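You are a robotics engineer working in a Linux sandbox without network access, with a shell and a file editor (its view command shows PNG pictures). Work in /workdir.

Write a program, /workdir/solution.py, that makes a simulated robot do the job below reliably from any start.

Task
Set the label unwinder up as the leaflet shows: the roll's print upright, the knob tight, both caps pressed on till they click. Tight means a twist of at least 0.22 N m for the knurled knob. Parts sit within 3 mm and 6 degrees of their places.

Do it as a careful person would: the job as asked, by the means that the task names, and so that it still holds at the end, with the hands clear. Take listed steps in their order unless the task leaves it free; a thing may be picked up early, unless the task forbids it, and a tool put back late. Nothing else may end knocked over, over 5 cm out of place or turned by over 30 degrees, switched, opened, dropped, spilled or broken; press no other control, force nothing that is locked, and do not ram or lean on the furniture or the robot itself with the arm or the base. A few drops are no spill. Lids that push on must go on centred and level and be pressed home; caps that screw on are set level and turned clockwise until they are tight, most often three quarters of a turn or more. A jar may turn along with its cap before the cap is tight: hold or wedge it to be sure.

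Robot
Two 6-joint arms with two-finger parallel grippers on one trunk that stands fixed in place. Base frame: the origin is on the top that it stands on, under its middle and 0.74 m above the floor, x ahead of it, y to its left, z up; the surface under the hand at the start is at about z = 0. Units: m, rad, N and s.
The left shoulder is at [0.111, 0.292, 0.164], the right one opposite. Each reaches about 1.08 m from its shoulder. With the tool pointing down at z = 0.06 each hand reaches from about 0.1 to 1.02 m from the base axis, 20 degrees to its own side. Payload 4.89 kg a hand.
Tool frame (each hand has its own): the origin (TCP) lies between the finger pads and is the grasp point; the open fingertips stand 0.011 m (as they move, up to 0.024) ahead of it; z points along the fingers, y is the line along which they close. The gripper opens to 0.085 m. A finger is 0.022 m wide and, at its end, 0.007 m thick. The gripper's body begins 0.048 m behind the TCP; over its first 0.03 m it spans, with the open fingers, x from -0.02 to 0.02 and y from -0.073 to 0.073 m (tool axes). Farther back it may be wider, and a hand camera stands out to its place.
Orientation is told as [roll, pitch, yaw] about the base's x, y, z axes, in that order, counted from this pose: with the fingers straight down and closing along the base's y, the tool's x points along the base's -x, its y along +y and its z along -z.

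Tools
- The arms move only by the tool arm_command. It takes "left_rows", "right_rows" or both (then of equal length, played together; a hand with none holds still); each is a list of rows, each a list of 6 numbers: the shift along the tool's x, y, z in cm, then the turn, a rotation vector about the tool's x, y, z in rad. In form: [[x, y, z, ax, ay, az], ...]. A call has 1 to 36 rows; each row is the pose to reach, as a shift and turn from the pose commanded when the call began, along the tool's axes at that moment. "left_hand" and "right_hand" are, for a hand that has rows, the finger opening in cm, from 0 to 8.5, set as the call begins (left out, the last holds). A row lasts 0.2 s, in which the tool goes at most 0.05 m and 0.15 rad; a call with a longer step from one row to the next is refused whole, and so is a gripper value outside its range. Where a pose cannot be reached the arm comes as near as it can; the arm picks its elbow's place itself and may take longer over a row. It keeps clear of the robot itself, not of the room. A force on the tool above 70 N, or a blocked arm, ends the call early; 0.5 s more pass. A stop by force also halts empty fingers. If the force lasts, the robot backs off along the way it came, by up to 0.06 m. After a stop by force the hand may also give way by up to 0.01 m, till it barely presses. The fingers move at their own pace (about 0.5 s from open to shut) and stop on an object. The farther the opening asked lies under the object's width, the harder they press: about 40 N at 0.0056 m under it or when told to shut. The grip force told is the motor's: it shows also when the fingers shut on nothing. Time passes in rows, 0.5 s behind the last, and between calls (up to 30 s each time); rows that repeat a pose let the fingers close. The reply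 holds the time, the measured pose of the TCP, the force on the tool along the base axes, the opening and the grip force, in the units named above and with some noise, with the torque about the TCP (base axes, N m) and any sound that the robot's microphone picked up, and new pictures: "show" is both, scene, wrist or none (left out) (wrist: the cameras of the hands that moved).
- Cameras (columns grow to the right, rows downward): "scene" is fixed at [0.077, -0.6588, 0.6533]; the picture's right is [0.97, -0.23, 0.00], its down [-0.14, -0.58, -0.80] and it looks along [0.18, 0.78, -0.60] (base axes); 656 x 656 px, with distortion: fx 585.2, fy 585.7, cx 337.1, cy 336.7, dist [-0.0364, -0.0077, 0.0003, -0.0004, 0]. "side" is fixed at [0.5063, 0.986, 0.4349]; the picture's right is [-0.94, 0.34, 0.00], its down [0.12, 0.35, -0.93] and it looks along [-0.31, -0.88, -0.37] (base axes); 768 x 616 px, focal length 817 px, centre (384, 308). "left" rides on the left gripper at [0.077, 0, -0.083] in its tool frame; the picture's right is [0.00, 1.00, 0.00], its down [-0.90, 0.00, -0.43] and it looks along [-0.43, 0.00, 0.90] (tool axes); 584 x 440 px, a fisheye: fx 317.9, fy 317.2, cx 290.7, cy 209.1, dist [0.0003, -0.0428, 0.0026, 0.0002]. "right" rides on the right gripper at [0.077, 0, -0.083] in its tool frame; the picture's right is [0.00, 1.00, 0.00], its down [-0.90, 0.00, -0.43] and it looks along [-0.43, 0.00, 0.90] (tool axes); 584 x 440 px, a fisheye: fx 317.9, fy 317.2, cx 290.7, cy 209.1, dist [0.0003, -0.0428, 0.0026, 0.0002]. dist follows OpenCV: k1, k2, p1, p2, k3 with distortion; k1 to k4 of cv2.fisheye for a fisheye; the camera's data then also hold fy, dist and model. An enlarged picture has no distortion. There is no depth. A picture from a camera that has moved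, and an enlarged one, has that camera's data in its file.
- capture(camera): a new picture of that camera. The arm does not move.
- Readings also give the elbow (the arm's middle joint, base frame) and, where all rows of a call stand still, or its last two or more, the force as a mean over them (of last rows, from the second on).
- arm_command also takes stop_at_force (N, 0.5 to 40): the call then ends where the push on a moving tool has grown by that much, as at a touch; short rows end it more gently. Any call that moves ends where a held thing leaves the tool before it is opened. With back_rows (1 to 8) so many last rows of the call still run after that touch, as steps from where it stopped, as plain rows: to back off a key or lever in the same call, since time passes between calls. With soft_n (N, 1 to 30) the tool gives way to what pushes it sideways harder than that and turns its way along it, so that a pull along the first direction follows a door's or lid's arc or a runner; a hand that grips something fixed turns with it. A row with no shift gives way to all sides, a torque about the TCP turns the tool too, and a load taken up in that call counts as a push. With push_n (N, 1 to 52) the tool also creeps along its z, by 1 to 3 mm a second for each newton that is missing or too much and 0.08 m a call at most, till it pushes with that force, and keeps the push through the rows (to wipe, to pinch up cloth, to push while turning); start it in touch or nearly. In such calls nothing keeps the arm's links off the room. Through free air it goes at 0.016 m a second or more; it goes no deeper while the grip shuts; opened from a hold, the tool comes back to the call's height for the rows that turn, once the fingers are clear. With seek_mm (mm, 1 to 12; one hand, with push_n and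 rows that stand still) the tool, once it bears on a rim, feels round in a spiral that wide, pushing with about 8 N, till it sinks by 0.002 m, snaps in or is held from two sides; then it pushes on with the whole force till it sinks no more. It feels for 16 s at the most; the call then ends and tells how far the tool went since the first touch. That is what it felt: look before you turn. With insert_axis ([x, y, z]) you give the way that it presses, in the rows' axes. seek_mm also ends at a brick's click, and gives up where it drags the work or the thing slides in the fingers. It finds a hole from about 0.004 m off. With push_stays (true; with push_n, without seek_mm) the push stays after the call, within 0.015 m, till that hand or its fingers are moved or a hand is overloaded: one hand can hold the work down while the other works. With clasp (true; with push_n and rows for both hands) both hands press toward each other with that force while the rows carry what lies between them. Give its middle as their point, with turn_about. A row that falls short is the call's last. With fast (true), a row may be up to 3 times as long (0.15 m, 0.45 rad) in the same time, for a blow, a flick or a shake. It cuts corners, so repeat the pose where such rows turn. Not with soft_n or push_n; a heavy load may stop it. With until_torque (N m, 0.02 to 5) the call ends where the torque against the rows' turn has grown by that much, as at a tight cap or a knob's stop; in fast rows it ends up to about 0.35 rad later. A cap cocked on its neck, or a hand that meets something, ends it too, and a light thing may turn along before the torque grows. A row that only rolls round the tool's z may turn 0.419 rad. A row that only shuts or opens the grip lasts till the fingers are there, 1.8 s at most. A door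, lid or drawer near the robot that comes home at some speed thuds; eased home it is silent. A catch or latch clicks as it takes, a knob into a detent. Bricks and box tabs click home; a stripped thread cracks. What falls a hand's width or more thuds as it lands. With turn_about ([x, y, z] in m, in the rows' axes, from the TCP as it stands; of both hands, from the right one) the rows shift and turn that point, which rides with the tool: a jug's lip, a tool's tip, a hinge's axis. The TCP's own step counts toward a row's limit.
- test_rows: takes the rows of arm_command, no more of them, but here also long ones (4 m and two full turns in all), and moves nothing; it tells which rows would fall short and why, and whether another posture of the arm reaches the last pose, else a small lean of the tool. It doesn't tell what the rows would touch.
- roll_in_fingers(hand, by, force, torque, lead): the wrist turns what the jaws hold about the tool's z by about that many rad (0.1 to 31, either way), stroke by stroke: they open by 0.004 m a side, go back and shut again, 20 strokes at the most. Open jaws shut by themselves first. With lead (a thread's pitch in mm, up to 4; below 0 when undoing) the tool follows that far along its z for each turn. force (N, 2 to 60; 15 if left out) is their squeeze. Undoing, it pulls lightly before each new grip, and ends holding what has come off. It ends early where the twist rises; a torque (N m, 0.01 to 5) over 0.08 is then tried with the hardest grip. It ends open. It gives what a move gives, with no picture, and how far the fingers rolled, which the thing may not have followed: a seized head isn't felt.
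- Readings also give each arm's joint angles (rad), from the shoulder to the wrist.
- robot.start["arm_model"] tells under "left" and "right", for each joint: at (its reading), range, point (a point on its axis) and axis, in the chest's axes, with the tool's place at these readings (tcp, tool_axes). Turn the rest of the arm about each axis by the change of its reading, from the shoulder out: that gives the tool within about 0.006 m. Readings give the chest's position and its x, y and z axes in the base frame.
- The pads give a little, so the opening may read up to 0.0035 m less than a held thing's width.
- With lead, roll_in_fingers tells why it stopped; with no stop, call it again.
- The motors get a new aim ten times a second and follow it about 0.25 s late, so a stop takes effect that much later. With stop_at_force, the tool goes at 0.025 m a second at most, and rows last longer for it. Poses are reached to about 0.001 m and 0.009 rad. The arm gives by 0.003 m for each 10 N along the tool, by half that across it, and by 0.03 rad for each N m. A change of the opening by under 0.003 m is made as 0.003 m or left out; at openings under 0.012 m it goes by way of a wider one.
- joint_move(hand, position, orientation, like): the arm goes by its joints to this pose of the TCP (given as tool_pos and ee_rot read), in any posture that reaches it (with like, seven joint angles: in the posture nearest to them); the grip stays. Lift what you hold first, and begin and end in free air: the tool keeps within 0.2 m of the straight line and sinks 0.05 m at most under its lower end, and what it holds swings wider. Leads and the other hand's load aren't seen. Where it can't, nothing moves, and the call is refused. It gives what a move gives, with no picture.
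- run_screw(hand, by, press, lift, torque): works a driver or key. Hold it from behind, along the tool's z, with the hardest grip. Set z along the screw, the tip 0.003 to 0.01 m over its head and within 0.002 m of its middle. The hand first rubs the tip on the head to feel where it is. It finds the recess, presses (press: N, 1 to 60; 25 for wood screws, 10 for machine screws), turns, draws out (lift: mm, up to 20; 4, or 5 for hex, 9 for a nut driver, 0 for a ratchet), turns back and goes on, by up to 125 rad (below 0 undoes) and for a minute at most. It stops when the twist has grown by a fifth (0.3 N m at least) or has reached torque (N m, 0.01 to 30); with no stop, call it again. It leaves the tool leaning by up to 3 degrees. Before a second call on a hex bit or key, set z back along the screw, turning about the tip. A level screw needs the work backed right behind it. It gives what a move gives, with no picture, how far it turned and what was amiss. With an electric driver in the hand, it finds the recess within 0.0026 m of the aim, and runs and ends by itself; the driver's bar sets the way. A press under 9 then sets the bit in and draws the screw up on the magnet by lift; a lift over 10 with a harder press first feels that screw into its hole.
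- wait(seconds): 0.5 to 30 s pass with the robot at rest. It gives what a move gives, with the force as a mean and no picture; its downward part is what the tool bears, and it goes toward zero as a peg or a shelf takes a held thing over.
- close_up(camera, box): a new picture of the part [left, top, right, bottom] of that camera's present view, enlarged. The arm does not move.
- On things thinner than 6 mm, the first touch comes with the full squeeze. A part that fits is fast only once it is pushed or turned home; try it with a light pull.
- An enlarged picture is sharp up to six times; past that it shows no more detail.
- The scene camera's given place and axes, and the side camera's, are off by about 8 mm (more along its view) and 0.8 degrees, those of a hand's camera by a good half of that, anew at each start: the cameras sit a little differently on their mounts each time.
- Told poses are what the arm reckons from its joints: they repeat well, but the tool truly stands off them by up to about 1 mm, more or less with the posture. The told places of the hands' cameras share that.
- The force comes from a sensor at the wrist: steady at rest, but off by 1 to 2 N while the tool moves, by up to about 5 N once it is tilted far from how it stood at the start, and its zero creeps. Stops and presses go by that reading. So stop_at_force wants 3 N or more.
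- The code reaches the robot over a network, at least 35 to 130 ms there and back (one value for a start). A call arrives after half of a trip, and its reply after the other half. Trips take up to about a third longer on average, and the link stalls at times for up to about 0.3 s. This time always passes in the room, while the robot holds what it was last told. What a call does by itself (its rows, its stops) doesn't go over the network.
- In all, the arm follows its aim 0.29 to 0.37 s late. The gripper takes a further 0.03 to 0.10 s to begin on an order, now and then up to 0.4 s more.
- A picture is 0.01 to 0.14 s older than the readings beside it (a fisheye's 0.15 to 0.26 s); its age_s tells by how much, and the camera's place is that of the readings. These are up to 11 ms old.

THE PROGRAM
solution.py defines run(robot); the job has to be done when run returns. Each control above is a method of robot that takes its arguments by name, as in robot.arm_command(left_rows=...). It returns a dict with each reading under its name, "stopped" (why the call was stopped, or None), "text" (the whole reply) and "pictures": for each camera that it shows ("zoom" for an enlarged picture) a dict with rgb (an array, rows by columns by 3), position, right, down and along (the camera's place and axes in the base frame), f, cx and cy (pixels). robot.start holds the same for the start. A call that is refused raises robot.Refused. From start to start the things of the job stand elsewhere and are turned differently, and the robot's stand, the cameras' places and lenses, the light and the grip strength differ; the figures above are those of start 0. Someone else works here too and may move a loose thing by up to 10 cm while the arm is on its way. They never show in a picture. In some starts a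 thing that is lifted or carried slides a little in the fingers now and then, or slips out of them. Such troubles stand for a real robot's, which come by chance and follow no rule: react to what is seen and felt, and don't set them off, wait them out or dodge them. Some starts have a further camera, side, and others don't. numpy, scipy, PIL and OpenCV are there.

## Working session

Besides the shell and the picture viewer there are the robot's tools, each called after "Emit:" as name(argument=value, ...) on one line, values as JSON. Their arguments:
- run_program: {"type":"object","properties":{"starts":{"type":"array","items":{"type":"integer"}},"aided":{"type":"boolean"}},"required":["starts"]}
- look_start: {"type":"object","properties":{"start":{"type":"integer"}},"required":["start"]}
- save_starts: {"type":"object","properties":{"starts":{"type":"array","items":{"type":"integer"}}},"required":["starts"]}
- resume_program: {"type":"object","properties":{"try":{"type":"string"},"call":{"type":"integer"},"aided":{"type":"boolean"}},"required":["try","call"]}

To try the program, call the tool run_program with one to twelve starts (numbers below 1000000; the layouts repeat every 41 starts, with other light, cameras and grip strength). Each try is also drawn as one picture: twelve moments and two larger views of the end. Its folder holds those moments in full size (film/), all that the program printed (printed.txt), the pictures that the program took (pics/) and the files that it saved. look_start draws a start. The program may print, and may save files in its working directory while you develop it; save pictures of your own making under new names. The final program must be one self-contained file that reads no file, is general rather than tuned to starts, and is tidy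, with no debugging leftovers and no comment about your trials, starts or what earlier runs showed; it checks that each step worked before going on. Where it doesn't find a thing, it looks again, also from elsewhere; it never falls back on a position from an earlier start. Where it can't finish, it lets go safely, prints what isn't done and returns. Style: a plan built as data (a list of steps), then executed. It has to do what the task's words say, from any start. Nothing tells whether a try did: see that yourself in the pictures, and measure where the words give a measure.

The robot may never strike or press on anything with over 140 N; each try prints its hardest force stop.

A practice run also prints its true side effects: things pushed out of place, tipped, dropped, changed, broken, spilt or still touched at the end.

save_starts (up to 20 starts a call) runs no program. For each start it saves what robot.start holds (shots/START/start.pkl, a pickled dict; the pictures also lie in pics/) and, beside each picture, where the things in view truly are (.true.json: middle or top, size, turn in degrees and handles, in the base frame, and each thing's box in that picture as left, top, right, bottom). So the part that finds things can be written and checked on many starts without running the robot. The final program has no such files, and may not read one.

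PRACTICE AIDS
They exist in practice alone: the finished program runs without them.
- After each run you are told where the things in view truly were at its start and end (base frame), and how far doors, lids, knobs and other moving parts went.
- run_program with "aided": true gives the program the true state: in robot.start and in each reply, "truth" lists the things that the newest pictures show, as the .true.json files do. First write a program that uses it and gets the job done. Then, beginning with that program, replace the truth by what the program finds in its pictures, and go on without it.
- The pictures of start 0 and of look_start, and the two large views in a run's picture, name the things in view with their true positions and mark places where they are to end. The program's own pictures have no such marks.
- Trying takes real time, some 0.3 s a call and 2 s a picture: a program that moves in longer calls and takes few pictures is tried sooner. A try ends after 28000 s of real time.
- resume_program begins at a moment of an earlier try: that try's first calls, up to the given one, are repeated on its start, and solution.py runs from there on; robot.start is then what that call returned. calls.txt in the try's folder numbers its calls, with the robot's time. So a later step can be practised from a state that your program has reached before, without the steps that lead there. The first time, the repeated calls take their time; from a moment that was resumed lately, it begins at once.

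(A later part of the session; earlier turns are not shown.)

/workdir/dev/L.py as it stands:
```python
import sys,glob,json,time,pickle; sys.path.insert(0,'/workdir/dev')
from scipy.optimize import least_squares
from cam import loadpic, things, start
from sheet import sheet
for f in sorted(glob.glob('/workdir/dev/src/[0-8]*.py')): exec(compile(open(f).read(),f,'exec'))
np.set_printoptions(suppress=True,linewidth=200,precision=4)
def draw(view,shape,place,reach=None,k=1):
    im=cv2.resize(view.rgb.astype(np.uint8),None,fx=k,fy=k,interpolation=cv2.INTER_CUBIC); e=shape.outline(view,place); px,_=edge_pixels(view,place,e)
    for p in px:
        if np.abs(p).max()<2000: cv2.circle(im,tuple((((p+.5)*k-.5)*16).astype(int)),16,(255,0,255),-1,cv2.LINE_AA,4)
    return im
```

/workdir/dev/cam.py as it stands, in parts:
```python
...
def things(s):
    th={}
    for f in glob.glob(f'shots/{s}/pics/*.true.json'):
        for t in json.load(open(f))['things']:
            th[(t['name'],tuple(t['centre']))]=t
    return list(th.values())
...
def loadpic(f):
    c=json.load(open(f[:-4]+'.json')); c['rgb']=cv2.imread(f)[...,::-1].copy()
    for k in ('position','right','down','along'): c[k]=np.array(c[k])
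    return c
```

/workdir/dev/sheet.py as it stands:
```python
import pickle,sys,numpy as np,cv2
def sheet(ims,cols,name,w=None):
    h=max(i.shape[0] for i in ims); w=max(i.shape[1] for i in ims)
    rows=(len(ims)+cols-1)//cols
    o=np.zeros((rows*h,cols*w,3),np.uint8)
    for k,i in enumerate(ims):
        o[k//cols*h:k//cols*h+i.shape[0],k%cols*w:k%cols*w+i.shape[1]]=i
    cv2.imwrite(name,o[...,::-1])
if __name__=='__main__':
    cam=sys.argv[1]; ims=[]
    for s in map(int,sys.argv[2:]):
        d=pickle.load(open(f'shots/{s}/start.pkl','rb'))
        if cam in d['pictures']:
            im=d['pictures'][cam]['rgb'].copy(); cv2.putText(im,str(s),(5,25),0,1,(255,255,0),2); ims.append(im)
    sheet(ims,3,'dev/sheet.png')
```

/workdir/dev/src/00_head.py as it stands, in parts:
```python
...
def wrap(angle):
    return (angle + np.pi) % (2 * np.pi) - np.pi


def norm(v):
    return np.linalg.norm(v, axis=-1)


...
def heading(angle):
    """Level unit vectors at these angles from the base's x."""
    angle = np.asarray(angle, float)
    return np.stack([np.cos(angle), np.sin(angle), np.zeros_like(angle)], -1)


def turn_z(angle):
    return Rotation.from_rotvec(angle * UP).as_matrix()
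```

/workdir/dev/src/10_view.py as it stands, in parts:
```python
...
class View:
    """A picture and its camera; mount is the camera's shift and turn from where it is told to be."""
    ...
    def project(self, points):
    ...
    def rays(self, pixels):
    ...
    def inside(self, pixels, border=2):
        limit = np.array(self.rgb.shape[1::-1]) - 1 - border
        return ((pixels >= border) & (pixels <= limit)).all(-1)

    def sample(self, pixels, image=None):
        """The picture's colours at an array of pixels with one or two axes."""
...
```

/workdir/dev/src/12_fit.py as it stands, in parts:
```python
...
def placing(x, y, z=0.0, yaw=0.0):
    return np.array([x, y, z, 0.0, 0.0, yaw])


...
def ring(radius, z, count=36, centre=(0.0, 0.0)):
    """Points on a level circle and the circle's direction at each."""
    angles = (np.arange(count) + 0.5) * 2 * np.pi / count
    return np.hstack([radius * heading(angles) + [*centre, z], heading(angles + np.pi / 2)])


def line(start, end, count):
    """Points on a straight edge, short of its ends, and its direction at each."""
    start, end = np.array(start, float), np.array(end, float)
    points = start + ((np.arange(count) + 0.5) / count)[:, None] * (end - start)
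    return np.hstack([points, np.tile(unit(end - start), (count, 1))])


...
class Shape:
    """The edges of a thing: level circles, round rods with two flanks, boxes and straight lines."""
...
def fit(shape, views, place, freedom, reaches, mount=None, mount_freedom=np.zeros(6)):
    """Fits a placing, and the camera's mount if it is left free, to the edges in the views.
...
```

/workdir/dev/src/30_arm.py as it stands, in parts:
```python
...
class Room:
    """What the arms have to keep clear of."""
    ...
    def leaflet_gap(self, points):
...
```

```bash
cd /workdir; cat > dev/src/14_things.py <<'E'
# ---------------------------------------------------------------- the things

# The base plate's frame: x runs from the spindle's end to the slot's end.
SPINDLE, WHITE_PIN, BLUE_PIN, SLOT = (-0.065, 0.0), (0.06, -0.035), (0.03, 0.04), (0.112, 0.0)
PLATE_TOP, COLLAR_TOP, SLOT_TOP, PIN_TOP, SPINDLE_TOP = 0.01, 0.016, 0.026, 0.074, 0.094
PLATE = Shape(
    rings=[(*SPINDLE, 0.0138, COLLAR_TOP, 40), (*SPINDLE, 0.003, SPINDLE_TOP, 16),
           *[(*pin, 0.0078, COLLAR_TOP, 24) for pin in (WHITE_PIN, BLUE_PIN)],
           *[(*pin, 0.0019, PIN_TOP, 10) for pin in (WHITE_PIN, BLUE_PIN)]],
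    rods=[(*SPINDLE, 0.006, COLLAR_TOP, 0.082), *[(*pin, 0.004, COLLAR_TOP, 0.065) for pin in (WHITE_PIN, BLUE_PIN)]],
    boxes=[(0, 0.1348, 0.0698, 0, PLATE_TOP - 0.0005), (SLOT[0], 0.0092, 0.0371, PLATE_TOP, SLOT_TOP)])

LEAFLET_WIDTH, LEAFLET_HEIGHT, LEAFLET_LEAN = 0.42, 0.265, 0.49


def on_leaflet(left, up):
    return np.array([up * np.sin(LEAFLET_LEAN), left, up * np.cos(LEAFLET_LEAN)])


# The leaflet is known by its sheet's edges and its dark plan view with the red knob in it.
LEAFLET_KNOB = on_leaflet(-0.068, 0.048)
LEAFLET = Shape(lines=[(on_leaflet(*start), on_leaflet(*end), count) for start, end, count in [
    ((-0.167, 0.0125), (-0.0335, 0.0125), 20), ((-0.167, 0.0813), (-0.0335, 0.0813), 20),
    ((-0.167, 0.0125), (-0.167, 0.0813), 14), ((-0.0335, 0.0125), (-0.0335, 0.0813), 14),
    ((-0.21, 0), (0.21, 0), 20), ((-0.21, 0), (-0.21, 0.12), 6), ((0.21, 0), (0.21, 0.12), 6)]])


@dataclass(eq=False)
class Kind:
    """A kind of part: how it looks, how big it is and where the fingers take it."""
    shape: Shape
    radius: float
    height: float
    width: float            # between the fingers
    tips: float             # the fingertips' height over its foot
    level: float            # the height of the face by which it is recognised
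    rims: np.ndarray        # that face's edges
    patches: list           # colours and where on that level they lie
    round: bool = True


def rings_at(*radii):
    return np.vstack([ring(radius, 0, 32) for radius in radii])


def turned_part(rings, rods):
    return Shape([(0, 0, radius, z, 40) for radius, z in rings], [(0, 0, *entry) for entry in rods])


def roller(colour):
    shape = turned_part([(0.013, 0.0492), (0.0058, 0.05), (0.00455, 0.0488), (0.013, 0.0006)], [(0.013, 0, 0.048)])
    return Kind(shape, 0.013, 0.05, 0.026, 0.02, 0.049, rings_at(0.013, 0.0048),
                [(colour, rings_at(0.009)), ("hole", rings_at(0.0015))])


HUB = Kind(turned_part([(0.05, 0.0027), (0.0105, 0.05), (0.0066, 0.0496)], [(0.0125, 0.003, 0.048)]),
           0.05, 0.05, 0.025, 0.022, 0.003, rings_at(0.05), [("orange", rings_at(0.03, 0.043))])
ROLL = Kind(turned_part([(0.029, 0.046), (0.015, 0.046), (0.013, 0.0456)], [(0.029, 0, 0.045)]),
            0.029, 0.046, 0.058, 0.02, 0.046, rings_at(0.029, 0.0145),
            [("white", rings_at(0.019, 0.025)), ("hole", rings_at(0.005, 0.01))])
COVER = Kind(turned_part([(0.05, 0.0027), (0.014, 0.018), (0.0066, 0.018)], [(0.014, 0.003, 0.017)]),
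             0.05, 0.018, 0.028, 0.0055, 0.003, rings_at(0.05), [("black", rings_at(0.03, 0.043))])
KNOB = Kind(turned_part([(0.0165, 0.017), (0.005, 0.017)], [(0.016, 0, 0.016)]),
            0.017, 0.017, 0.033, 0.003, 0.017, rings_at(0.0165), [("red", rings_at(0.009, 0.013))])
CAP = Kind(turned_part([(0.008, 0.016), (0.01, 0.014), (0.01, 0.0002)], [(0.01, 0, 0.0135)]),
           0.01, 0.016, 0.02, 0.003, 0.014, rings_at(0.01), [("green", rings_at(0.003, 0.007))])
WHITE_ROLLER, BLUE_ROLLER = roller("white"), roller("blue")
PEEL_PLATE = Kind(Shape(boxes=[(0, 0.03, 0.0015, 0.001, 0.06)]), 0.03, 0.06, 0.003, 0.032, 0.06,
                  np.vstack([line([-0.03, y, 0], [0.03, y, 0], 24) for y in (-0.0017, 0.0017)]),
                  [("orange", line([-0.028, 0, 0], [0.028, 0, 0], 24))], round=False)


E
cat > dev/src/16_find.py <<'E'
# ---------------------------------------------------------------- finding things

HUES = {"orange": (41, 14, 0.35), "red": (0, 16, 0.3), "green": (143, 22, 0.28), "blue": (221, 14, 0.38)}


def table_tone(view):
    """The middling colour of the picture's upper half, which is mostly bare table."""
    return np.median(view.rgb[:len(view.rgb) // 2].reshape(-1, 3), axis=0)


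def coloured(rgb, tone, name):
    """Which pixels have that colour, given the table's tone in the picture."""
    hue, saturation, value = np.moveaxis(cv2.cvtColor((rgb / tone).astype(np.float32), cv2.COLOR_RGB2HSV), -1, 0)
    if name in HUES:
        middle, spread, least = HUES[name]
        return (np.abs((hue - middle + 180) % 360 - 180) < spread) & (saturation > least) & (value > 0.2)
    if name == "white":
        return (saturation < 0.22) & (value > 0.7)
    if name == "black":
        return (saturation < 0.33) & (value < 0.9)
    brightest = cv2.dilate(value, np.ones((13, 13), np.uint8))
    return (value < 0.8 * brightest) | (value < 0.5)


class Flat:
    """A picture laid onto the level plane at height z, round the place under its camera."""

    def __init__(self, view, z, step):
        reach = 1.15 * (view.position[2] - z)
        low = np.maximum(view.position[:2] - reach, [-0.09, -2])
        high = np.minimum(view.position[:2] + reach, [0.72, 2])
        self.grid = np.stack([*np.meshgrid(*[np.arange(a, b, step) for a, b in zip(low, high)], indexing="ij")], -1)
        pixels = view.project(np.dstack([self.grid, np.full(self.grid.shape[:2], z)]))
        self.step, self.tone = step, table_tone(view)
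        self.seen = view.inside(pixels) & (norm(self.grid - view.position[:2]) < reach)
        self.rgb = view.sample(pixels)
        roots = cv2.GaussianBlur(np.sqrt(self.rgb + 8), (0, 0), 0.6)
        along_x, along_y = np.gradient(roots, axis=(0, 1))
        strength = ((along_x ** 2 + along_y ** 2).sum(-1) + 0.03) / np.maximum(self.seen, 1e-9)
        self.edges = [((along_x ** 2 - along_y ** 2).sum(-1) / strength).astype(np.float32),
                      (2 * (along_x * along_y).sum(-1) / strength).astype(np.float32)]

    def gather(self, image, points, weights=1.0):
        """The weighted mean of the image over a pattern of points, wherever the pattern is put."""
        half = int(np.abs(points[:, :2]).max() / self.step) + 1
        kernel = np.zeros((2 * half + 1, 2 * half + 1), np.float32)
        np.add.at(kernel, tuple((np.round(points[:, :2] / self.step).astype(int) + half).T), weights / len(points))
        return cv2.filter2D(image, -1, kernel, borderType=cv2.BORDER_CONSTANT)

    def matches(self, rims, patches, yaws, least):
        """Places (score, x, y, yaw) where both the rims and the coloured patches show."""
        masks = [(coloured(self.rgb, self.tone, name) & self.seen).astype(np.float32) for name, _ in patches]
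        scores = []
        for yaw in yaws:
            turn = turn_z(yaw).T
            doubled = 2 * (np.arctan2(rims[:, 4], rims[:, 3]) + yaw)
            score = -sum(self.gather(image, rims[:, :3] @ turn, part(doubled))
                         for image, part in zip(self.edges, (np.cos, np.sin)))
            for mask, (_, points) in zip(masks, patches):
                score *= self.gather(mask, points[:, :3] @ turn) ** 2
            scores.append(score)
        best, which = np.max(scores, 0), np.argmax(scores, 0)
        peaks = np.argwhere((best > least) & (best == maximum_filter(best, int(0.03 / self.step))))
        return sorted(((best[i, j], *self.grid[i, j], yaws[which[i, j]]) for i, j in peaks), reverse=True)[:8]


def find_plate(views):
    """The base plate's rough placing, or None."""
    corners = np.array([[-0.135, -0.07, 0], [0.135, -0.07, 0], [0.135, 0.07, 0], [-0.135, 0.07, 0]])
    rims = np.vstack([line(a, b, 40) for a, b in zip(corners, np.roll(corners, -1, 0))])
    best = (0.35, None)
    for view in views:
        flat = Flat(view, PLATE_TOP, 0.004)
        for _, x, y, yaw in flat.matches(rims, [("black", 0.85 * rims)], np.arange(0, np.pi, 0.05), 0.3)[:2]:
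            for half_turn in (0, np.pi):
                place, _, met = fit(PLATE, [view], placing(x, y, 0, wrap(yaw + half_turn)),
                                    [0.01, 0.01, 0.005, 0, 0, 0.05], [0.006, 0.004, 0.003, 0.002])
                best = max(best, (met, place * [1, 1, 0, 0, 0, 1]), key=lambda entry: entry[0])
    return best[1]


def find_leaflet(views):
    """The placing of the middle of the leaflet's foot edge, or None."""
    best = (0.6, None)
    for view in views:
        red = coloured(view.rgb, table_tone(view), "red").astype(np.uint8)
        _, _, sizes, middles = cv2.connectedComponentsWithStats(red)
        for pixel in middles[(sizes[:, 4] > 30) & (sizes[:, 4] < 2000)]:
            ray = view.rays(pixel)
            knob = view.position + ray * (LEAFLET_KNOB[2] - view.position[2]) / min(ray[2], -0.01)
            if not 0.35 < knob[0] < 0.75 or ray[2] > -0.6:
                continue
            for yaw in np.arange(-0.4, 0.41, 0.1):
                start = placing(*(knob - turn_z(yaw) @ LEAFLET_KNOB)[:2], 0, yaw)
                place, _, met = fit(LEAFLET, [view], start, [0.01, 0.01, 0.006, 0, 0, 0.1], [0.008, 0.005, 0.003])
                best = max(best, (met, place * [1, 1, 0, 0, 0, 1]), key=lambda entry: entry[0])
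    return best[1]


def sightings(view, kind, z=0.0):
    """Places (score, x, y, yaw) where the picture seems to show such a part, standing at height z."""
    step = 0.0015 if view.position[2] > 0.3 else 0.001
    yaws = [0.0] if kind.round else np.arange(0, np.pi, 0.08)
    return Flat(view, z + kind.level, step).matches(kind.rims, kind.patches, yaws, 0.15)


E
cat > dev/t9.py <<'E'
from L import *
KINDS={'hub flange':[HUB],'basil label roll':[ROLL],'cover flange':[COVER],'knurled knob':[KNOB],'guide roller':[WHITE_ROLLER,BLUE_ROLLER],'retaining cap':[CAP],'peel plate':[PEEL_PLATE]}
for d in sorted(glob.glob('runs/008_*')):
    s=int(d.split('start')[1]); th=things(s)
    V=[View(loadpic(f)) for f in sorted(glob.glob(d+'/pics/*_[lr]*.png'))[2:]]
    t=time.time(); p=find_plate(V); t1=time.time(); l=find_leaflet(V); t2=time.time()
    L=[t for t in th if t['name']=='leaflet']
    print(s,'plate',p[[0,1,5]],'leaf',l[[0,1,5]],[(np.array(x['centre'][:2])-.0965*heading(np.radians(x['yaw']+90))[:2],round(np.radians(x['yaw']+90),2)) for x in L],round(t1-t,1),round(t2-t1,1))
    room=Room(); room.leaflet=l; o=[]
    for n,ks in KINDS.items():
        T=np.array([t['centre'][:2] for t in th if t['name']==n])
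        for k in ks:
            C=[]
            for v in V:
                for sc,x,y,yaw in sightings(v,k,.006*(not k.round)):
                    if room.leaflet_gap(np.array([x,y,0.02]))<0 or abs(y-p[1])>.55: continue
                    for c in C:
                        if norm(c[0]-[x,y])<.02: c[1].append(sc); break
                    else: C.append([np.array([x,y]),[sc]])
            good=[c for c in C if norm(T-c[0]).min()<.025]; bad=sorted([c for c in C if norm(T-c[0]).min()>=.025],key=lambda c:-sum(c[1]))
            o.append(f"{n.split()[-1 if 'flange' not in n else 0]} "+','.join(f"{max(c[1]):.2f}/{sum(c[1]):.1f}" for c in good)+''.join(f" BAD{c[0].round(2)}{max(c[1]):.2f}/{sum(c[1]):.1f}" for c in bad[:1]))
    print('   ',' | '.join(o),round(time.time()-t2,1))
E
python3 dev/t9.py
```

```text
0 plate [ 0.3394  0.0518 -1.5712] leaf [ 0.5414  0.087  -0.0019] [(array([0.5355, 0.089 ]), np.float64(0.0))] 5.0 0.6
    hub 0.98/5.0 | roll 0.98/8.9 BAD[0.3  0.44]0.42/1.6 | cover 0.99/8.9 BAD[ 0.36 -0.01]0.38/1.5 | knob 0.97/8.4 | roller 0.97/8.6 BAD[0.34 0.12]0.67/1.4 | roller 0.91/5.3 BAD[ 0.34 -0.41]0.24/0.6 | cap 0.95/6.7,0.89/3.5 | plate 0.88/4.2 BAD[0.18 0.11]0.61/2.7 24.3
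1 plate [ 0.2812  0.0992 -1.5689] leaf [0.4717 0.2109 0.0828] [(array([0.4697, 0.2153]), np.float64(0.07))] 4.8 0.9
    hub 0.98/2.9 | roll 0.98/8.7 BAD[ 0.37 -0.35]0.54/1.1 | cover 0.99/10.1 BAD[0.08 0.42]0.41/2.0 | knob 0.97/5.9 | roller 0.97/8.3 BAD[0.29 0.16]0.83/2.3 | roller 0.89/5.2,0.32/0.5 BAD[ 0.26 -0.42]0.20/0.5 | cap 0.96/4.1,0.82/2.3,0.49/0.5 | plate 0.88/4.9 BAD[0.1  0.16]0.87/2.1 23.4
11 plate [ 0.2791  0.0081 -1.5792] leaf [0.457  0.0573 0.0415] [(array([0.4636, 0.0636]), np.float64(0.03))] 5.0 0.9
    hub 0.98/5.3 | roll 0.99/9.6 BAD[ 0.37 -0.44]0.50/1.4 | cover 0.99/9.3 BAD[0.26 0.1 ]0.33/1.2 | knob 0.97/8.8 | roller 0.97/2.9 BAD[0.28 0.05]0.82/2.3 | roller 0.76/1.4,0.29/0.6 BAD[ 0.29 -0.48]0.18/0.3 | cap 0.97/5.1,0.93/5.9 | plate 0.83/4.4 BAD[0.17 0.24]0.76/5.2 23.0
12 plate [ 0.2778  0.0019 -1.5742] leaf [0.4287 0.0123 0.1876] [(array([0.4333, 0.0156]), np.float64(0.19))] 4.6 1.0
    hub 0.98/9.4 | roll 0.82/2.3 BAD[ 0.37 -0.46]0.49/1.2 | cover 0.99/8.8 BAD[0.3 0.1]0.32/2.1 | knob 0.92/3.6 | roller 0.96/4.7 BAD[0.28 0.05]0.73/2.0 | roller 0.92/5.4,0.38/0.7 BAD[ 0.19 -0.  ]0.31/0.6 | cap 0.97/5.0,0.72/2.3 | plate 0.90/3.3,0.85/1.6 BAD[0.23 0.23]0.75/3.3 22.9
15 plate [ 0.2825  0.3063 -1.575 ] leaf [0.4774 0.3374 0.0049] [] 4.9 0.9
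    hub 0.98/8.3 | roll 0.97/6.1 BAD[ 0.37 -0.17]0.54/2.0 | cover 0.97/2.9 BAD[0.09 0.42]0.40/1.5 | knob 0.97/4.7 | roller 0.94/3.7 BAD[0.18 0.72]0.76/2.1 | roller 0.94/8.8,0.34/0.9 BAD[ 0.29 -0.19]0.18/0.3 | cap 0.91/9.0,0.87/4.5,0.74/0.7 | plate 0.85/5.6,0.81/0.8 BAD[0.34 0.51]0.74/3.1 23.9
2 plate [ 0.3392  0.0532 -1.5729] leaf [0.5212 0.0398 0.0401] [(array([0.5126, 0.0496]), np.float64(0.03))] 4.9 0.9
    hub 0.97/4.5 | roll 0.97/9.4 BAD[ 0.42 -0.4 ]0.55/1.4 | cover 0.99/7.5 BAD[ 0.36 -0.03]0.38/1.9 | knob 0.97/9.6 | roller 0.96/5.7 BAD[0.34 0.12]0.74/1.4 | roller 0.91/5.8 BAD[ 0.28 -0.1 ]0.23/0.5 | cap 0.94/6.6,0.92/7.1 | plate 0.91/4.4,0.44/0.4 BAD[0.16 0.05]0.77/3.8 22.8
22 plate [ 0.2876  0.003  -1.5696] leaf [ 0.4762  0.0897 -0.0503] [(array([0.4716, 0.0911]), np.float64(-0.05))] 4.8 0.7
    hub 0.98/4.0 | roll 0.98/8.2 BAD[ 0.38 -0.44]0.53/1.4 | cover 0.99/10.8 BAD[0.31 0.09]0.33/1.5 | knob 0.94/5.3,0.86/0.9 | roller 0.96/5.2 BAD[0.29 0.07]0.74/1.3 | roller 0.84/2.2 BAD[ 0.12 -0.26]0.30/0.5 | cap 0.89/4.0,0.78/1.5,0.69/1.3 | plate 0.81/2.4 BAD[0.17 0.14]0.76/1.7 24.1
3 plate [ 0.3246 -0.0013 -1.5717] leaf [ 0.5257  0.1175 -0.0578] [(array([0.5146, 0.1321]), np.float64(-0.05))] 4.9 0.6
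    hub 0.98/4.9 | roll 0.99/8.3 BAD[ 0.41 -0.45]0.52/1.2 | cover 0.99/10.4 BAD[0.35 0.09]0.35/1.8 | knob 0.97/8.4 | roller 0.96/3.8,0.35/0.4 BAD[0.32 0.05]0.83/2.2 | roller 0.91/5.9 BAD[ 0.26 -0.12]0.27/0.5 | cap 0.96/4.0,0.95/5.0 | plate 0.86/2.4,0.80/1.6 BAD[0.13 0.22]0.81/2.6 23.9
4 plate [ 0.3345  0.1529 -1.5697] leaf [0.5301 0.2375 0.0021] [(array([0.5285, 0.239 ]), np.float64(0.0))] 4.8 0.9
    hub 0.97/8.1 | roll 0.98/6.0 BAD[ 0.42 -0.31]0.54/1.9 | cover 0.99/9.2 BAD[0.36 0.25]0.31/1.7 | knob 0.96/8.4 | roller 0.96/7.8 BAD[0.33 0.19]0.43/1.6 | roller 0.91/5.6 BAD[ 0.28 -0.34]0.24/0.6 | cap 0.97/5.1,0.87/6.1 | plate 0.86/5.6,0.55/2.1 BAD[0.19 0.31]0.47/2.4 22.5
8 plate [ 0.3319  0.4623 -1.5677] leaf [0.5105 0.4109 0.0644] [] 4.9 1.2
    hub 0.97/5.5 | roll 0.85/1.6 BAD[ 0.42 -0.01]0.51/1.5 | cover 0.99/8.1 BAD[0.35 0.41]0.36/1.9 | knob 0.92/2.3,0.97/1.9 | roller 0.94/6.9,0.96/1.9 BAD[0.33 0.49]0.42/1.9 | roller 0.88/2.5 BAD[0.12 0.25]0.25/0.7 | cap 0.97/5.7,0.93/5.1,0.80/1.6 BAD[0.43 0.28]0.84/3.7 | plate 0.85/4.5,0.82/2.4 BAD[0.18 0.56]0.80/2.3 23.7
```

```bash
cd /workdir; ls; ls dev dev/src runs; wc -l dev/src/*; cat dev/build.sh; cat dev/L.py
```

```text
__pycache__
dev
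pics
runs
shots
solution.py
start0
dev:
L.py
base0.py
build.sh
cam.py
sheet.png
sheet.py
sheet2.png
show.py
src
t1.py
t2.py
t3.py
t4.py
t5.py
t6.py
t7.py
t8.py
t9.py
x1.py
x2.py
x3.py

dev/src:
00_head.py
10_view.py
12_fit.py
14_things.py
16_find.py
20_kin.py
30_arm.py

runs:
003_start0
004_start0
005_start0
006_start0
007_start0
008_start0
008_start1
008_start11
008_start12
008_start15
008_start2
008_start22
008_start3
008_start4
008_start8
   44 dev/src/00_head.py
   49 dev/src/10_view.py
  133 dev/src/12_fit.py
   72 dev/src/14_things.py
  106 dev/src/16_find.py
   96 dev/src/20_kin.py
  230 dev/src/30_arm.py
  730 total
#!/bin/bash
cd /workdir; cat dev/src/[0-8]*.py ${1:-dev/src/9*.py} > solution.py; python3 -m py_compile solution.py
import sys,glob,json,time,pickle; sys.path.insert(0,'/workdir/dev')
from scipy.optimize import least_squares
from cam import loadpic, things, start
from sheet import sheet
for f in sorted(glob.glob('/workdir/dev/src/[0-8]*.py')): exec(compile(open(f).read(),f,'exec'))
np.set_printoptions(suppress=True,linewidth=200,precision=4)
def draw(view,shape,place,reach=None,k=1):
    im=cv2.resize(view.rgb.astype(np.uint8),None,fx=k,fy=k,interpolation=cv2.INTER_CUBIC); e=shape.outline(view,place); px,_=edge_pixels(view,place,e)
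    for p in px:
        if np.abs(p).max()<2000: cv2.circle(im,tuple((((p+.5)*k-.5)*16).astype(int)),16,(255,0,255),-1,cv2.LINE_AA,4)
    return im
```

```bash
cd /workdir; cat dev/src/00_head.py dev/src/10_view.py dev/src/12_fit.py dev/src/14_things.py dev/src/16_find.py
```

```text
"""Sets the label unwinder up as its leaflet shows.

The hand cameras find the base plate, the leaflet and the loose parts.  Each
hand's camera is calibrated on the base plate.  PLAN then lists the leaflet's
steps; each is done by the arm that has the most room, and is checked by touch,
sound and sight before the next begins.
"""
import itertools
from dataclasses import dataclass, field

import cv2
import numpy as np
from scipy.ndimage import gaussian_filter1d, maximum_filter
from scipy.spatial.transform import Rotation

UP = np.array([0.0, 0.0, 1.0])


class Trouble(Exception):
    """A step did not work out; the message says what was seen or felt."""


def wrap(angle):
    return (angle + np.pi) % (2 * np.pi) - np.pi


def norm(v):
    return np.linalg.norm(v, axis=-1)


def unit(v):
    return v / (norm(v)[..., None] + 1e-12)


def heading(angle):
    """Level unit vectors at these angles from the base's x."""
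    angle = np.asarray(angle, float)
    return np.stack([np.cos(angle), np.sin(angle), np.zeros_like(angle)], -1)


def turn_z(angle):
    return Rotation.from_rotvec(angle * UP).as_matrix()


# ---------------------------------------------------------------- pictures

class View:
    """A picture and its camera; mount is the camera's shift and turn from where it is told to be."""

    def __init__(self, picture, mount=np.zeros(6)):
        self.picture = picture
        self.rgb = np.asarray(picture["rgb"], np.float32) if "rgb" in picture else None
        self.remount(mount)

    def remount(self, mount):
        told = np.array([self.picture[key] for key in ("right", "down", "along")], float).T
        self.position = np.asarray(self.picture["position"], float) + told @ mount[:3]
        self.axes = told @ Rotation.from_rotvec(mount[3:]).as_matrix()
        return self

    def project(self, points):
        lens = self.picture
        x, y, z = np.moveaxis((np.asarray(points) - self.position) @ self.axes, -1, 0)
        if lens.get("model") == "fisheye":
            off_axis = np.hypot(x, y) + 1e-12
            angle = np.minimum(np.arctan2(off_axis, z), 1.3)
            scale = angle * np.polyval([*lens["dist"][::-1], 1], angle ** 2) / off_axis
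        else:
            scale = 1 / np.maximum(z, 1e-4)
        return np.stack([lens["f"] * x * scale + lens["cx"], lens.get("fy", lens["f"]) * y * scale + lens["cy"]], -1)

    def rays(self, pixels):
        lens = self.picture
        flat = (np.asarray(pixels, float) - [lens["cx"], lens["cy"]]) / [lens["f"], lens.get("fy", lens["f"])]
        if lens.get("model") == "fisheye":
            angles = np.linspace(0, 1.3, 200)
            angle = np.interp(norm(flat), angles * np.polyval([*lens["dist"][::-1], 1], angles ** 2), angles)
            flat = unit(flat) * np.tan(angle)[..., None]
        return unit(np.concatenate([flat, np.ones_like(flat[..., :1])], -1)) @ self.axes.T

    def inside(self, pixels, border=2):
        limit = np.array(self.rgb.shape[1::-1]) - 1 - border
        return ((pixels >= border) & (pixels <= limit)).all(-1)

    def sample(self, pixels, image=None):
        """The picture's colours at an array of pixels with one or two axes."""
        grid = np.clip(pixels, -9, 9999).astype(np.float32)
        grid = grid[None] if grid.ndim == 2 else grid
        image = self.rgb if image is None else image
        colours = cv2.remap(image, grid[..., 0], grid[..., 1], cv2.INTER_LINEAR, borderMode=cv2.BORDER_REPLICATE)
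        return colours[0] if np.ndim(pixels) == 2 else colours


# ---------------------------------------------------------------- fitting shapes to edges
# A placing is [x, y, z, tilt about x, tilt about y, yaw] of a thing's foot.

def placing(x, y, z=0.0, yaw=0.0):
    return np.array([x, y, z, 0.0, 0.0, yaw])


def placing_axes(place):
    return Rotation.from_euler("xyz", place[3:]).as_matrix()


def placed(place, points):
    return np.asarray(points) @ placing_axes(place).T + place[:3]


def ring(radius, z, count=36, centre=(0.0, 0.0)):
    """Points on a level circle and the circle's direction at each."""
    angles = (np.arange(count) + 0.5) * 2 * np.pi / count
    return np.hstack([radius * heading(angles) + [*centre, z], heading(angles + np.pi / 2)])


def line(start, end, count):
    """Points on a straight edge, short of its ends, and its direction at each."""
    start, end = np.array(start, float), np.array(end, float)
    points = start + ((np.arange(count) + 0.5) / count)[:, None] * (end - start)
    return np.hstack([points, np.tile(unit(end - start), (count, 1))])


@dataclass
class Shape:
    """The edges of a thing: level circles, round rods with two flanks, boxes and straight lines."""
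    rings: list = field(default_factory=list)       # x, y, radius, z, number of points
    rods: list = field(default_factory=list)        # x, y, radius, foot, top
    boxes: list = field(default_factory=list)       # x, half length, half width, foot, top
    lines: list = field(default_factory=list)       # start, end, number of points

    def edges(self, eye):
        """Points on the edges seen from the eye (in the thing's frame) with their directions."""
        edges = [ring(radius, z, count, (x, y)) for x, y, radius, z, count in self.rings]
        edges += [line(*entry) for entry in self.lines]
        for x, y, radius, foot, top in self.rods:
            bearing = np.arctan2(eye[1] - y, eye[0] - x)
            spread = np.arccos(min(radius / np.hypot(eye[0] - x, eye[1] - y), 1))
            if top - foot > 0.008 and spread > 0.9:
                for flank in radius * heading([bearing - spread, bearing + spread]):
                    edges.append(line(flank + [x, y, foot], flank + [x, y, top], int((top - foot) / 0.006) + 2))
        for x, length, width, foot, top in self.boxes:
            corners = np.array([[x - length, -width, 0], [x + length, -width, 0],
                                [x + length, width, 0], [x - length, width, 0]])
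            for start, end in zip(corners, np.roll(corners, -1, 0)):
                faces_eye = np.cross(end - start, UP) @ (eye - start) > 0
                z = foot if faces_eye and foot == 0 else top
                edges.append(line(start + z * UP, end + z * UP, int(np.sqrt(norm(end - start)) * 70)))
        edges = np.vstack(edges)
        return edges[self.in_sight(edges[:, :3], eye)]

    def in_sight(self, points, eye):
        seen = np.ones(len(points), bool)
        run = (eye - points)[:, :2] / np.maximum(eye[2] - points[:, 2:], 1e-4)
        for x, y, radius, foot, top in self.rods:
            start = points[:, :2] - [x, y]
            nearest = -(start * run).sum(1) / ((run ** 2).sum(1) + 1e-12)
            rise = np.clip(nearest, np.maximum(foot - points[:, 2], 0), top - points[:, 2])
            seen &= (points[:, 2] >= top - 1e-5) | (norm(start + rise[:, None] * run) > radius - 0.0001)
        return seen

    def outline(self, view, place):
        return self.edges((view.position - place[:3]) @ placing_axes(place))


def edge_pixels(view, place, edges):
    """Where the edges lie in the picture, and their directions there."""
    pixels = view.project(placed(place, edges[:, :3]))
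    return pixels, unit(view.project(placed(place, edges[:, :3] + 1e-4 * edges[:, 3:])) - pixels)


def nearest_edges(view, place, edges, reach):
    """The strongest step in colour across each edge within reach (m): found, its pixel, its normal."""
    pixels, along = edge_pixels(view, place, edges)
    across = along[:, ::-1] * [-1, 1]
    reach = max(reach * view.picture["f"] / norm(place[:3] - view.position), 1.5)
    offsets = np.arange(-int(2 * reach) - 6, int(2 * reach) + 7) / 2
    grid = pixels[:, None] + offsets[:, None] * across[:, None]
    profile = sum(view.sample(grid + shift * along[:, None]) for shift in (-2, -1, 0, 1, 2)) / 5
    slope = norm(gaussian_filter1d(np.sqrt(profile + 8), 1.8, axis=1, order=1))
    peaks = (slope[:, 1:-1] >= slope[:, :-2]) & (slope[:, 1:-1] > slope[:, 2:]) & (np.abs(offsets[1:-1]) <= reach)
    merit = peaks * np.sqrt(slope[:, 1:-1]) * np.exp(-0.7 * (offsets[1:-1] / reach) ** 2)
    best, row = merit.argmax(1) + 1, np.arange(len(edges))
    before, at, after = slope[row, best - 1], slope[row, best], slope[row, best + 1]
    offset = offsets[best] + 0.25 * (after - before) / np.maximum(2 * at - before - after, 1e-9)
    found = (merit.max(1) > 0) & (at > 0.03) & view.inside(pixels, 4)
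    return found, pixels + offset[:, None] * across, across


def fit(shape, views, place, freedom, reaches, mount=None, mount_freedom=np.zeros(6)):
    """Fits a placing, and the camera's mount if it is left free, to the edges in the views.

    The freedoms tell how far each number may be off.  Gives the placing, the
    mount and the share of the shape's edges that were met.
    """
    guess = np.r_[place, np.zeros(6) if mount is None else mount]
    basis = np.diag(np.r_[freedom, mount_freedom])
    basis = basis[basis.any(1)]

    def misfits(values):
        if mount is not None:
            for view in views:
                view.remount(values[6:])
        return np.concatenate([((view.project(placed(values[:6], points)) - pixels) * across).sum(1)
                               for view, points, pixels, across in matches])

    change = np.zeros(len(basis))
    for reach in reaches:
        values, matches, total = guess + change @ basis, [], 0
        for view in views:
            edges = shape.outline(view, values[:6])
            found, pixels, across = nearest_edges(view, values[:6], edges, reach)
            pixel_size = norm(values[:3] - view.position) / view.picture["f"]
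            matches.append((view, edges[found, :3], pixels[found], across[found] * pixel_size))
            total += len(edges)
        gaps = misfits(values)
        slopes = np.array([misfits(values + 1e-3 * row) - gaps for row in basis]).T / 1e-3
        step = np.zeros(len(basis))
        for _ in range(8):
            weights = 1 / ((0.3 * reach) ** 2 + (gaps + slopes @ step) ** 2)
            step = -np.linalg.solve(slopes.T * weights @ slopes + np.eye(len(basis)),
                                    slopes.T * weights @ gaps + change)
        change += step
        gaps = misfits(guess + change @ basis)
    values = guess + change @ basis
    return values[:6], values[6:], np.sum(np.abs(gaps) < 0.6 * reaches[-1]) / max(total, 1)


# ---------------------------------------------------------------- the things

# The base plate's frame: x runs from the spindle's end to the slot's end.
SPINDLE, WHITE_PIN, BLUE_PIN, SLOT = (-0.065, 0.0), (0.06, -0.035), (0.03, 0.04), (0.112, 0.0)
PLATE_TOP, COLLAR_TOP, SLOT_TOP, PIN_TOP, SPINDLE_TOP = 0.01, 0.016, 0.026, 0.074, 0.094
PLATE = Shape(
    rings=[(*SPINDLE, 0.0138, COLLAR_TOP, 40), (*SPINDLE, 0.003, SPINDLE_TOP, 16),
           *[(*pin, 0.0078, COLLAR_TOP, 24) for pin in (WHITE_PIN, BLUE_PIN)],
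           *[(*pin, 0.0019, PIN_TOP, 10) for pin in (WHITE_PIN, BLUE_PIN)]],
    rods=[(*SPINDLE, 0.006, COLLAR_TOP, 0.082), *[(*pin, 0.004, COLLAR_TOP, 0.065) for pin in (WHITE_PIN, BLUE_PIN)]],
    boxes=[(0, 0.1348, 0.0698, 0, PLATE_TOP - 0.0005), (SLOT[0], 0.0092, 0.0371, PLATE_TOP, SLOT_TOP)])

LEAFLET_WIDTH, LEAFLET_HEIGHT, LEAFLET_LEAN = 0.42, 0.265, 0.49


def on_leaflet(left, up):
    return np.array([up * np.sin(LEAFLET_LEAN), left, up * np.cos(LEAFLET_LEAN)])


# The leaflet is known by its sheet's edges and its dark plan view with the red knob in it.
LEAFLET_KNOB = on_leaflet(-0.068, 0.048)
LEAFLET = Shape(lines=[(on_leaflet(*start), on_leaflet(*end), count) for start, end, count in [
    ((-0.167, 0.0125), (-0.0335, 0.0125), 20), ((-0.167, 0.0813), (-0.0335, 0.0813), 20),
    ((-0.167, 0.0125), (-0.167, 0.0813), 14), ((-0.0335, 0.0125), (-0.0335, 0.0813), 14),
    ((-0.21, 0), (0.21, 0), 20), ((-0.21, 0), (-0.21, 0.12), 6), ((0.21, 0), (0.21, 0.12), 6)]])


@dataclass(eq=False)
class Kind:
    """A kind of part: how it looks, how big it is and where the fingers take it."""
    shape: Shape
    radius: float
    height: float
    width: float            # between the fingers
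    tips: float             # the fingertips' height over its foot
    level: float            # the height of the face by which it is recognised
    rims: np.ndarray        # that face's edges
    patches: list           # colours and where on that level they lie
    round: bool = True


def rings_at(*radii):
    return np.vstack([ring(radius, 0, 32) for radius in radii])


def turned_part(rings, rods):
    return Shape([(0, 0, radius, z, 40) for radius, z in rings], [(0, 0, *entry) for entry in rods])


def roller(colour):
    shape = turned_part([(0.013, 0.0492), (0.0058, 0.05), (0.00455, 0.0488), (0.013, 0.0006)], [(0.013, 0, 0.048)])
    return Kind(shape, 0.013, 0.05, 0.026, 0.02, 0.049, rings_at(0.013, 0.0048),
                [(colour, rings_at(0.009)), ("hole", rings_at(0.0015))])


HUB = Kind(turned_part([(0.05, 0.0027), (0.0105, 0.05), (0.0066, 0.0496)], [(0.0125, 0.003, 0.048)]),
           0.05, 0.05, 0.025, 0.022, 0.003, rings_at(0.05), [("orange", rings_at(0.03, 0.043))])
ROLL = Kind(turned_part([(0.029, 0.046), (0.015, 0.046), (0.013, 0.0456)], [(0.029, 0, 0.045)]),
            0.029, 0.046, 0.058, 0.02, 0.046, rings_at(0.029, 0.0145),
            [("white", rings_at(0.019, 0.025)), ("hole", rings_at(0.005, 0.01))])
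COVER = Kind(turned_part([(0.05, 0.0027), (0.014, 0.018), (0.0066, 0.018)], [(0.014, 0.003, 0.017)]),
             0.05, 0.018, 0.028, 0.0055, 0.003, rings_at(0.05), [("black", rings_at(0.03, 0.043))])
KNOB = Kind(turned_part([(0.0165, 0.017), (0.005, 0.017)], [(0.016, 0, 0.016)]),
            0.017, 0.017, 0.033, 0.003, 0.017, rings_at(0.0165), [("red", rings_at(0.009, 0.013))])
CAP = Kind(turned_part([(0.008, 0.016), (0.01, 0.014), (0.01, 0.0002)], [(0.01, 0, 0.0135)]),
           0.01, 0.016, 0.02, 0.003, 0.014, rings_at(0.01), [("green", rings_at(0.003, 0.007))])
WHITE_ROLLER, BLUE_ROLLER = roller("white"), roller("blue")
PEEL_PLATE = Kind(Shape(boxes=[(0, 0.03, 0.0015, 0.001, 0.06)]), 0.03, 0.06, 0.003, 0.032, 0.06,
                  np.vstack([line([-0.03, y, 0], [0.03, y, 0], 24) for y in (-0.0017, 0.0017)]),
                  [("orange", line([-0.028, 0, 0], [0.028, 0, 0], 24))], round=False)


# ---------------------------------------------------------------- finding things

HUES = {"orange": (41, 14, 0.35), "red": (0, 16, 0.3), "green": (143, 22, 0.28), "blue": (221, 14, 0.38)}


def table_tone(view):
    """The middling colour of the picture's upper half, which is mostly bare table."""
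    return np.median(view.rgb[:len(view.rgb) // 2].reshape(-1, 3), axis=0)


def coloured(rgb, tone, name):
    """Which pixels have that colour, given the table's tone in the picture."""
    hue, saturation, value = np.moveaxis(cv2.cvtColor((rgb / tone).astype(np.float32), cv2.COLOR_RGB2HSV), -1, 0)
    if name in HUES:
        middle, spread, least = HUES[name]
        return (np.abs((hue - middle + 180) % 360 - 180) < spread) & (saturation > least) & (value > 0.2)
    if name == "white":
        return (saturation < 0.22) & (value > 0.7)
    if name == "black":
        return (saturation < 0.33) & (value < 0.9)
    brightest = cv2.dilate(value, np.ones((13, 13), np.uint8))
    return (value < 0.8 * brightest) | (value < 0.5)


class Flat:
    """A picture laid onto the level plane at height z, round the place under its camera."""

    def __init__(self, view, z, step):
        reach = 1.15 * (view.position[2] - z)
        low = np.maximum(view.position[:2] - reach, [-0.09, -2])
        high = np.minimum(view.position[:2] + reach, [0.72, 2])
        self.grid = np.stack([*np.meshgrid(*[np.arange(a, b, step) for a, b in zip(low, high)], indexing="ij")], -1)
        pixels = view.project(np.dstack([self.grid, np.full(self.grid.shape[:2], z)]))
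        self.step, self.tone = step, table_tone(view)
        self.seen = view.inside(pixels) & (norm(self.grid - view.position[:2]) < reach)
        self.rgb = view.sample(pixels)
        roots = cv2.GaussianBlur(np.sqrt(self.rgb + 8), (0, 0), 0.6)
        along_x, along_y = np.gradient(roots, axis=(0, 1))
        strength = ((along_x ** 2 + along_y ** 2).sum(-1) + 0.03) / np.maximum(self.seen, 1e-9)
        self.edges = [((along_x ** 2 - along_y ** 2).sum(-1) / strength).astype(np.float32),
                      (2 * (along_x * along_y).sum(-1) / strength).astype(np.float32)]

    def gather(self, image, points, weights=1.0):
        """The weighted mean of the image over a pattern of points, wherever the pattern is put."""
        half = int(np.abs(points[:, :2]).max() / self.step) + 1
        kernel = np.zeros((2 * half + 1, 2 * half + 1), np.float32)
        np.add.at(kernel, tuple((np.round(points[:, :2] / self.step).astype(int) + half).T), weights / len(points))
        return cv2.filter2D(image, -1, kernel, borderType=cv2.BORDER_CONSTANT)

    def matches(self, rims, patches, yaws, least):
        """Places (score, x, y, yaw) where both the rims and the coloured patches show."""
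        masks = [(coloured(self.rgb, self.tone, name) & self.seen).astype(np.float32) for name, _ in patches]
        scores = []
        for yaw in yaws:
            turn = turn_z(yaw).T
            doubled = 2 * (np.arctan2(rims[:, 4], rims[:, 3]) + yaw)
            score = -sum(self.gather(image, rims[:, :3] @ turn, part(doubled))
                         for image, part in zip(self.edges, (np.cos, np.sin)))
            for mask, (_, points) in zip(masks, patches):
                score *= self.gather(mask, points[:, :3] @ turn) ** 2
            scores.append(score)
        best, which = np.max(scores, 0), np.argmax(scores, 0)
        peaks = np.argwhere((best > least) & (best == maximum_filter(best, int(0.03 / self.step))))
        return sorted(((best[i, j], *self.grid[i, j], yaws[which[i, j]]) for i, j in peaks), reverse=True)[:8]


def find_plate(views):
    """The base plate's rough placing, or None."""
    corners = np.array([[-0.135, -0.07, 0], [0.135, -0.07, 0], [0.135, 0.07, 0], [-0.135, 0.07, 0]])
    rims = np.vstack([line(a, b, 40) for a, b in zip(corners, np.roll(corners, -1, 0))])
    best = (0.35, None)
    for view in views:
        flat = Flat(view, PLATE_TOP, 0.004)
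        for _, x, y, yaw in flat.matches(rims, [("black", 0.85 * rims)], np.arange(0, np.pi, 0.05), 0.3)[:2]:
            for half_turn in (0, np.pi):
                place, _, met = fit(PLATE, [view], placing(x, y, 0, wrap(yaw + half_turn)),
                                    [0.01, 0.01, 0.005, 0, 0, 0.05], [0.006, 0.004, 0.003, 0.002])
                best = max(best, (met, place * [1, 1, 0, 0, 0, 1]), key=lambda entry: entry[0])
    return best[1]


def find_leaflet(views):
    """The placing of the middle of the leaflet's foot edge, or None."""
    best = (0.6, None)
    for view in views:
        red = coloured(view.rgb, table_tone(view), "red").astype(np.uint8)
        _, _, sizes, middles = cv2.connectedComponentsWithStats(red)
        for pixel in middles[(sizes[:, 4] > 30) & (sizes[:, 4] < 2000)]:
            ray = view.rays(pixel)
            knob = view.position + ray * (LEAFLET_KNOB[2] - view.position[2]) / min(ray[2], -0.01)
            if not 0.35 < knob[0] < 0.75 or ray[2] > -0.6:
                continue
            for yaw in np.arange(-0.4, 0.41, 0.1):
                start = placing(*(knob - turn_z(yaw) @ LEAFLET_KNOB)[:2], 0, yaw)
                place, _, met = fit(LEAFLET, [view], start, [0.01, 0.01, 0.006, 0, 0, 0.1], [0.008, 0.005, 0.003])
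                best = max(best, (met, place * [1, 1, 0, 0, 0, 1]), key=lambda entry: entry[0])
    return best[1]


def sightings(view, kind, z=0.0):
    """Places (score, x, y, yaw) where the picture seems to show such a part, standing at height z."""
    step = 0.0015 if view.position[2] > 0.3 else 0.001
    yaws = [0.0] if kind.round else np.arange(0, np.pi, 0.08)
    return Flat(view, z + kind.level, step).matches(kind.rims, kind.patches, yaws, 0.15)
```

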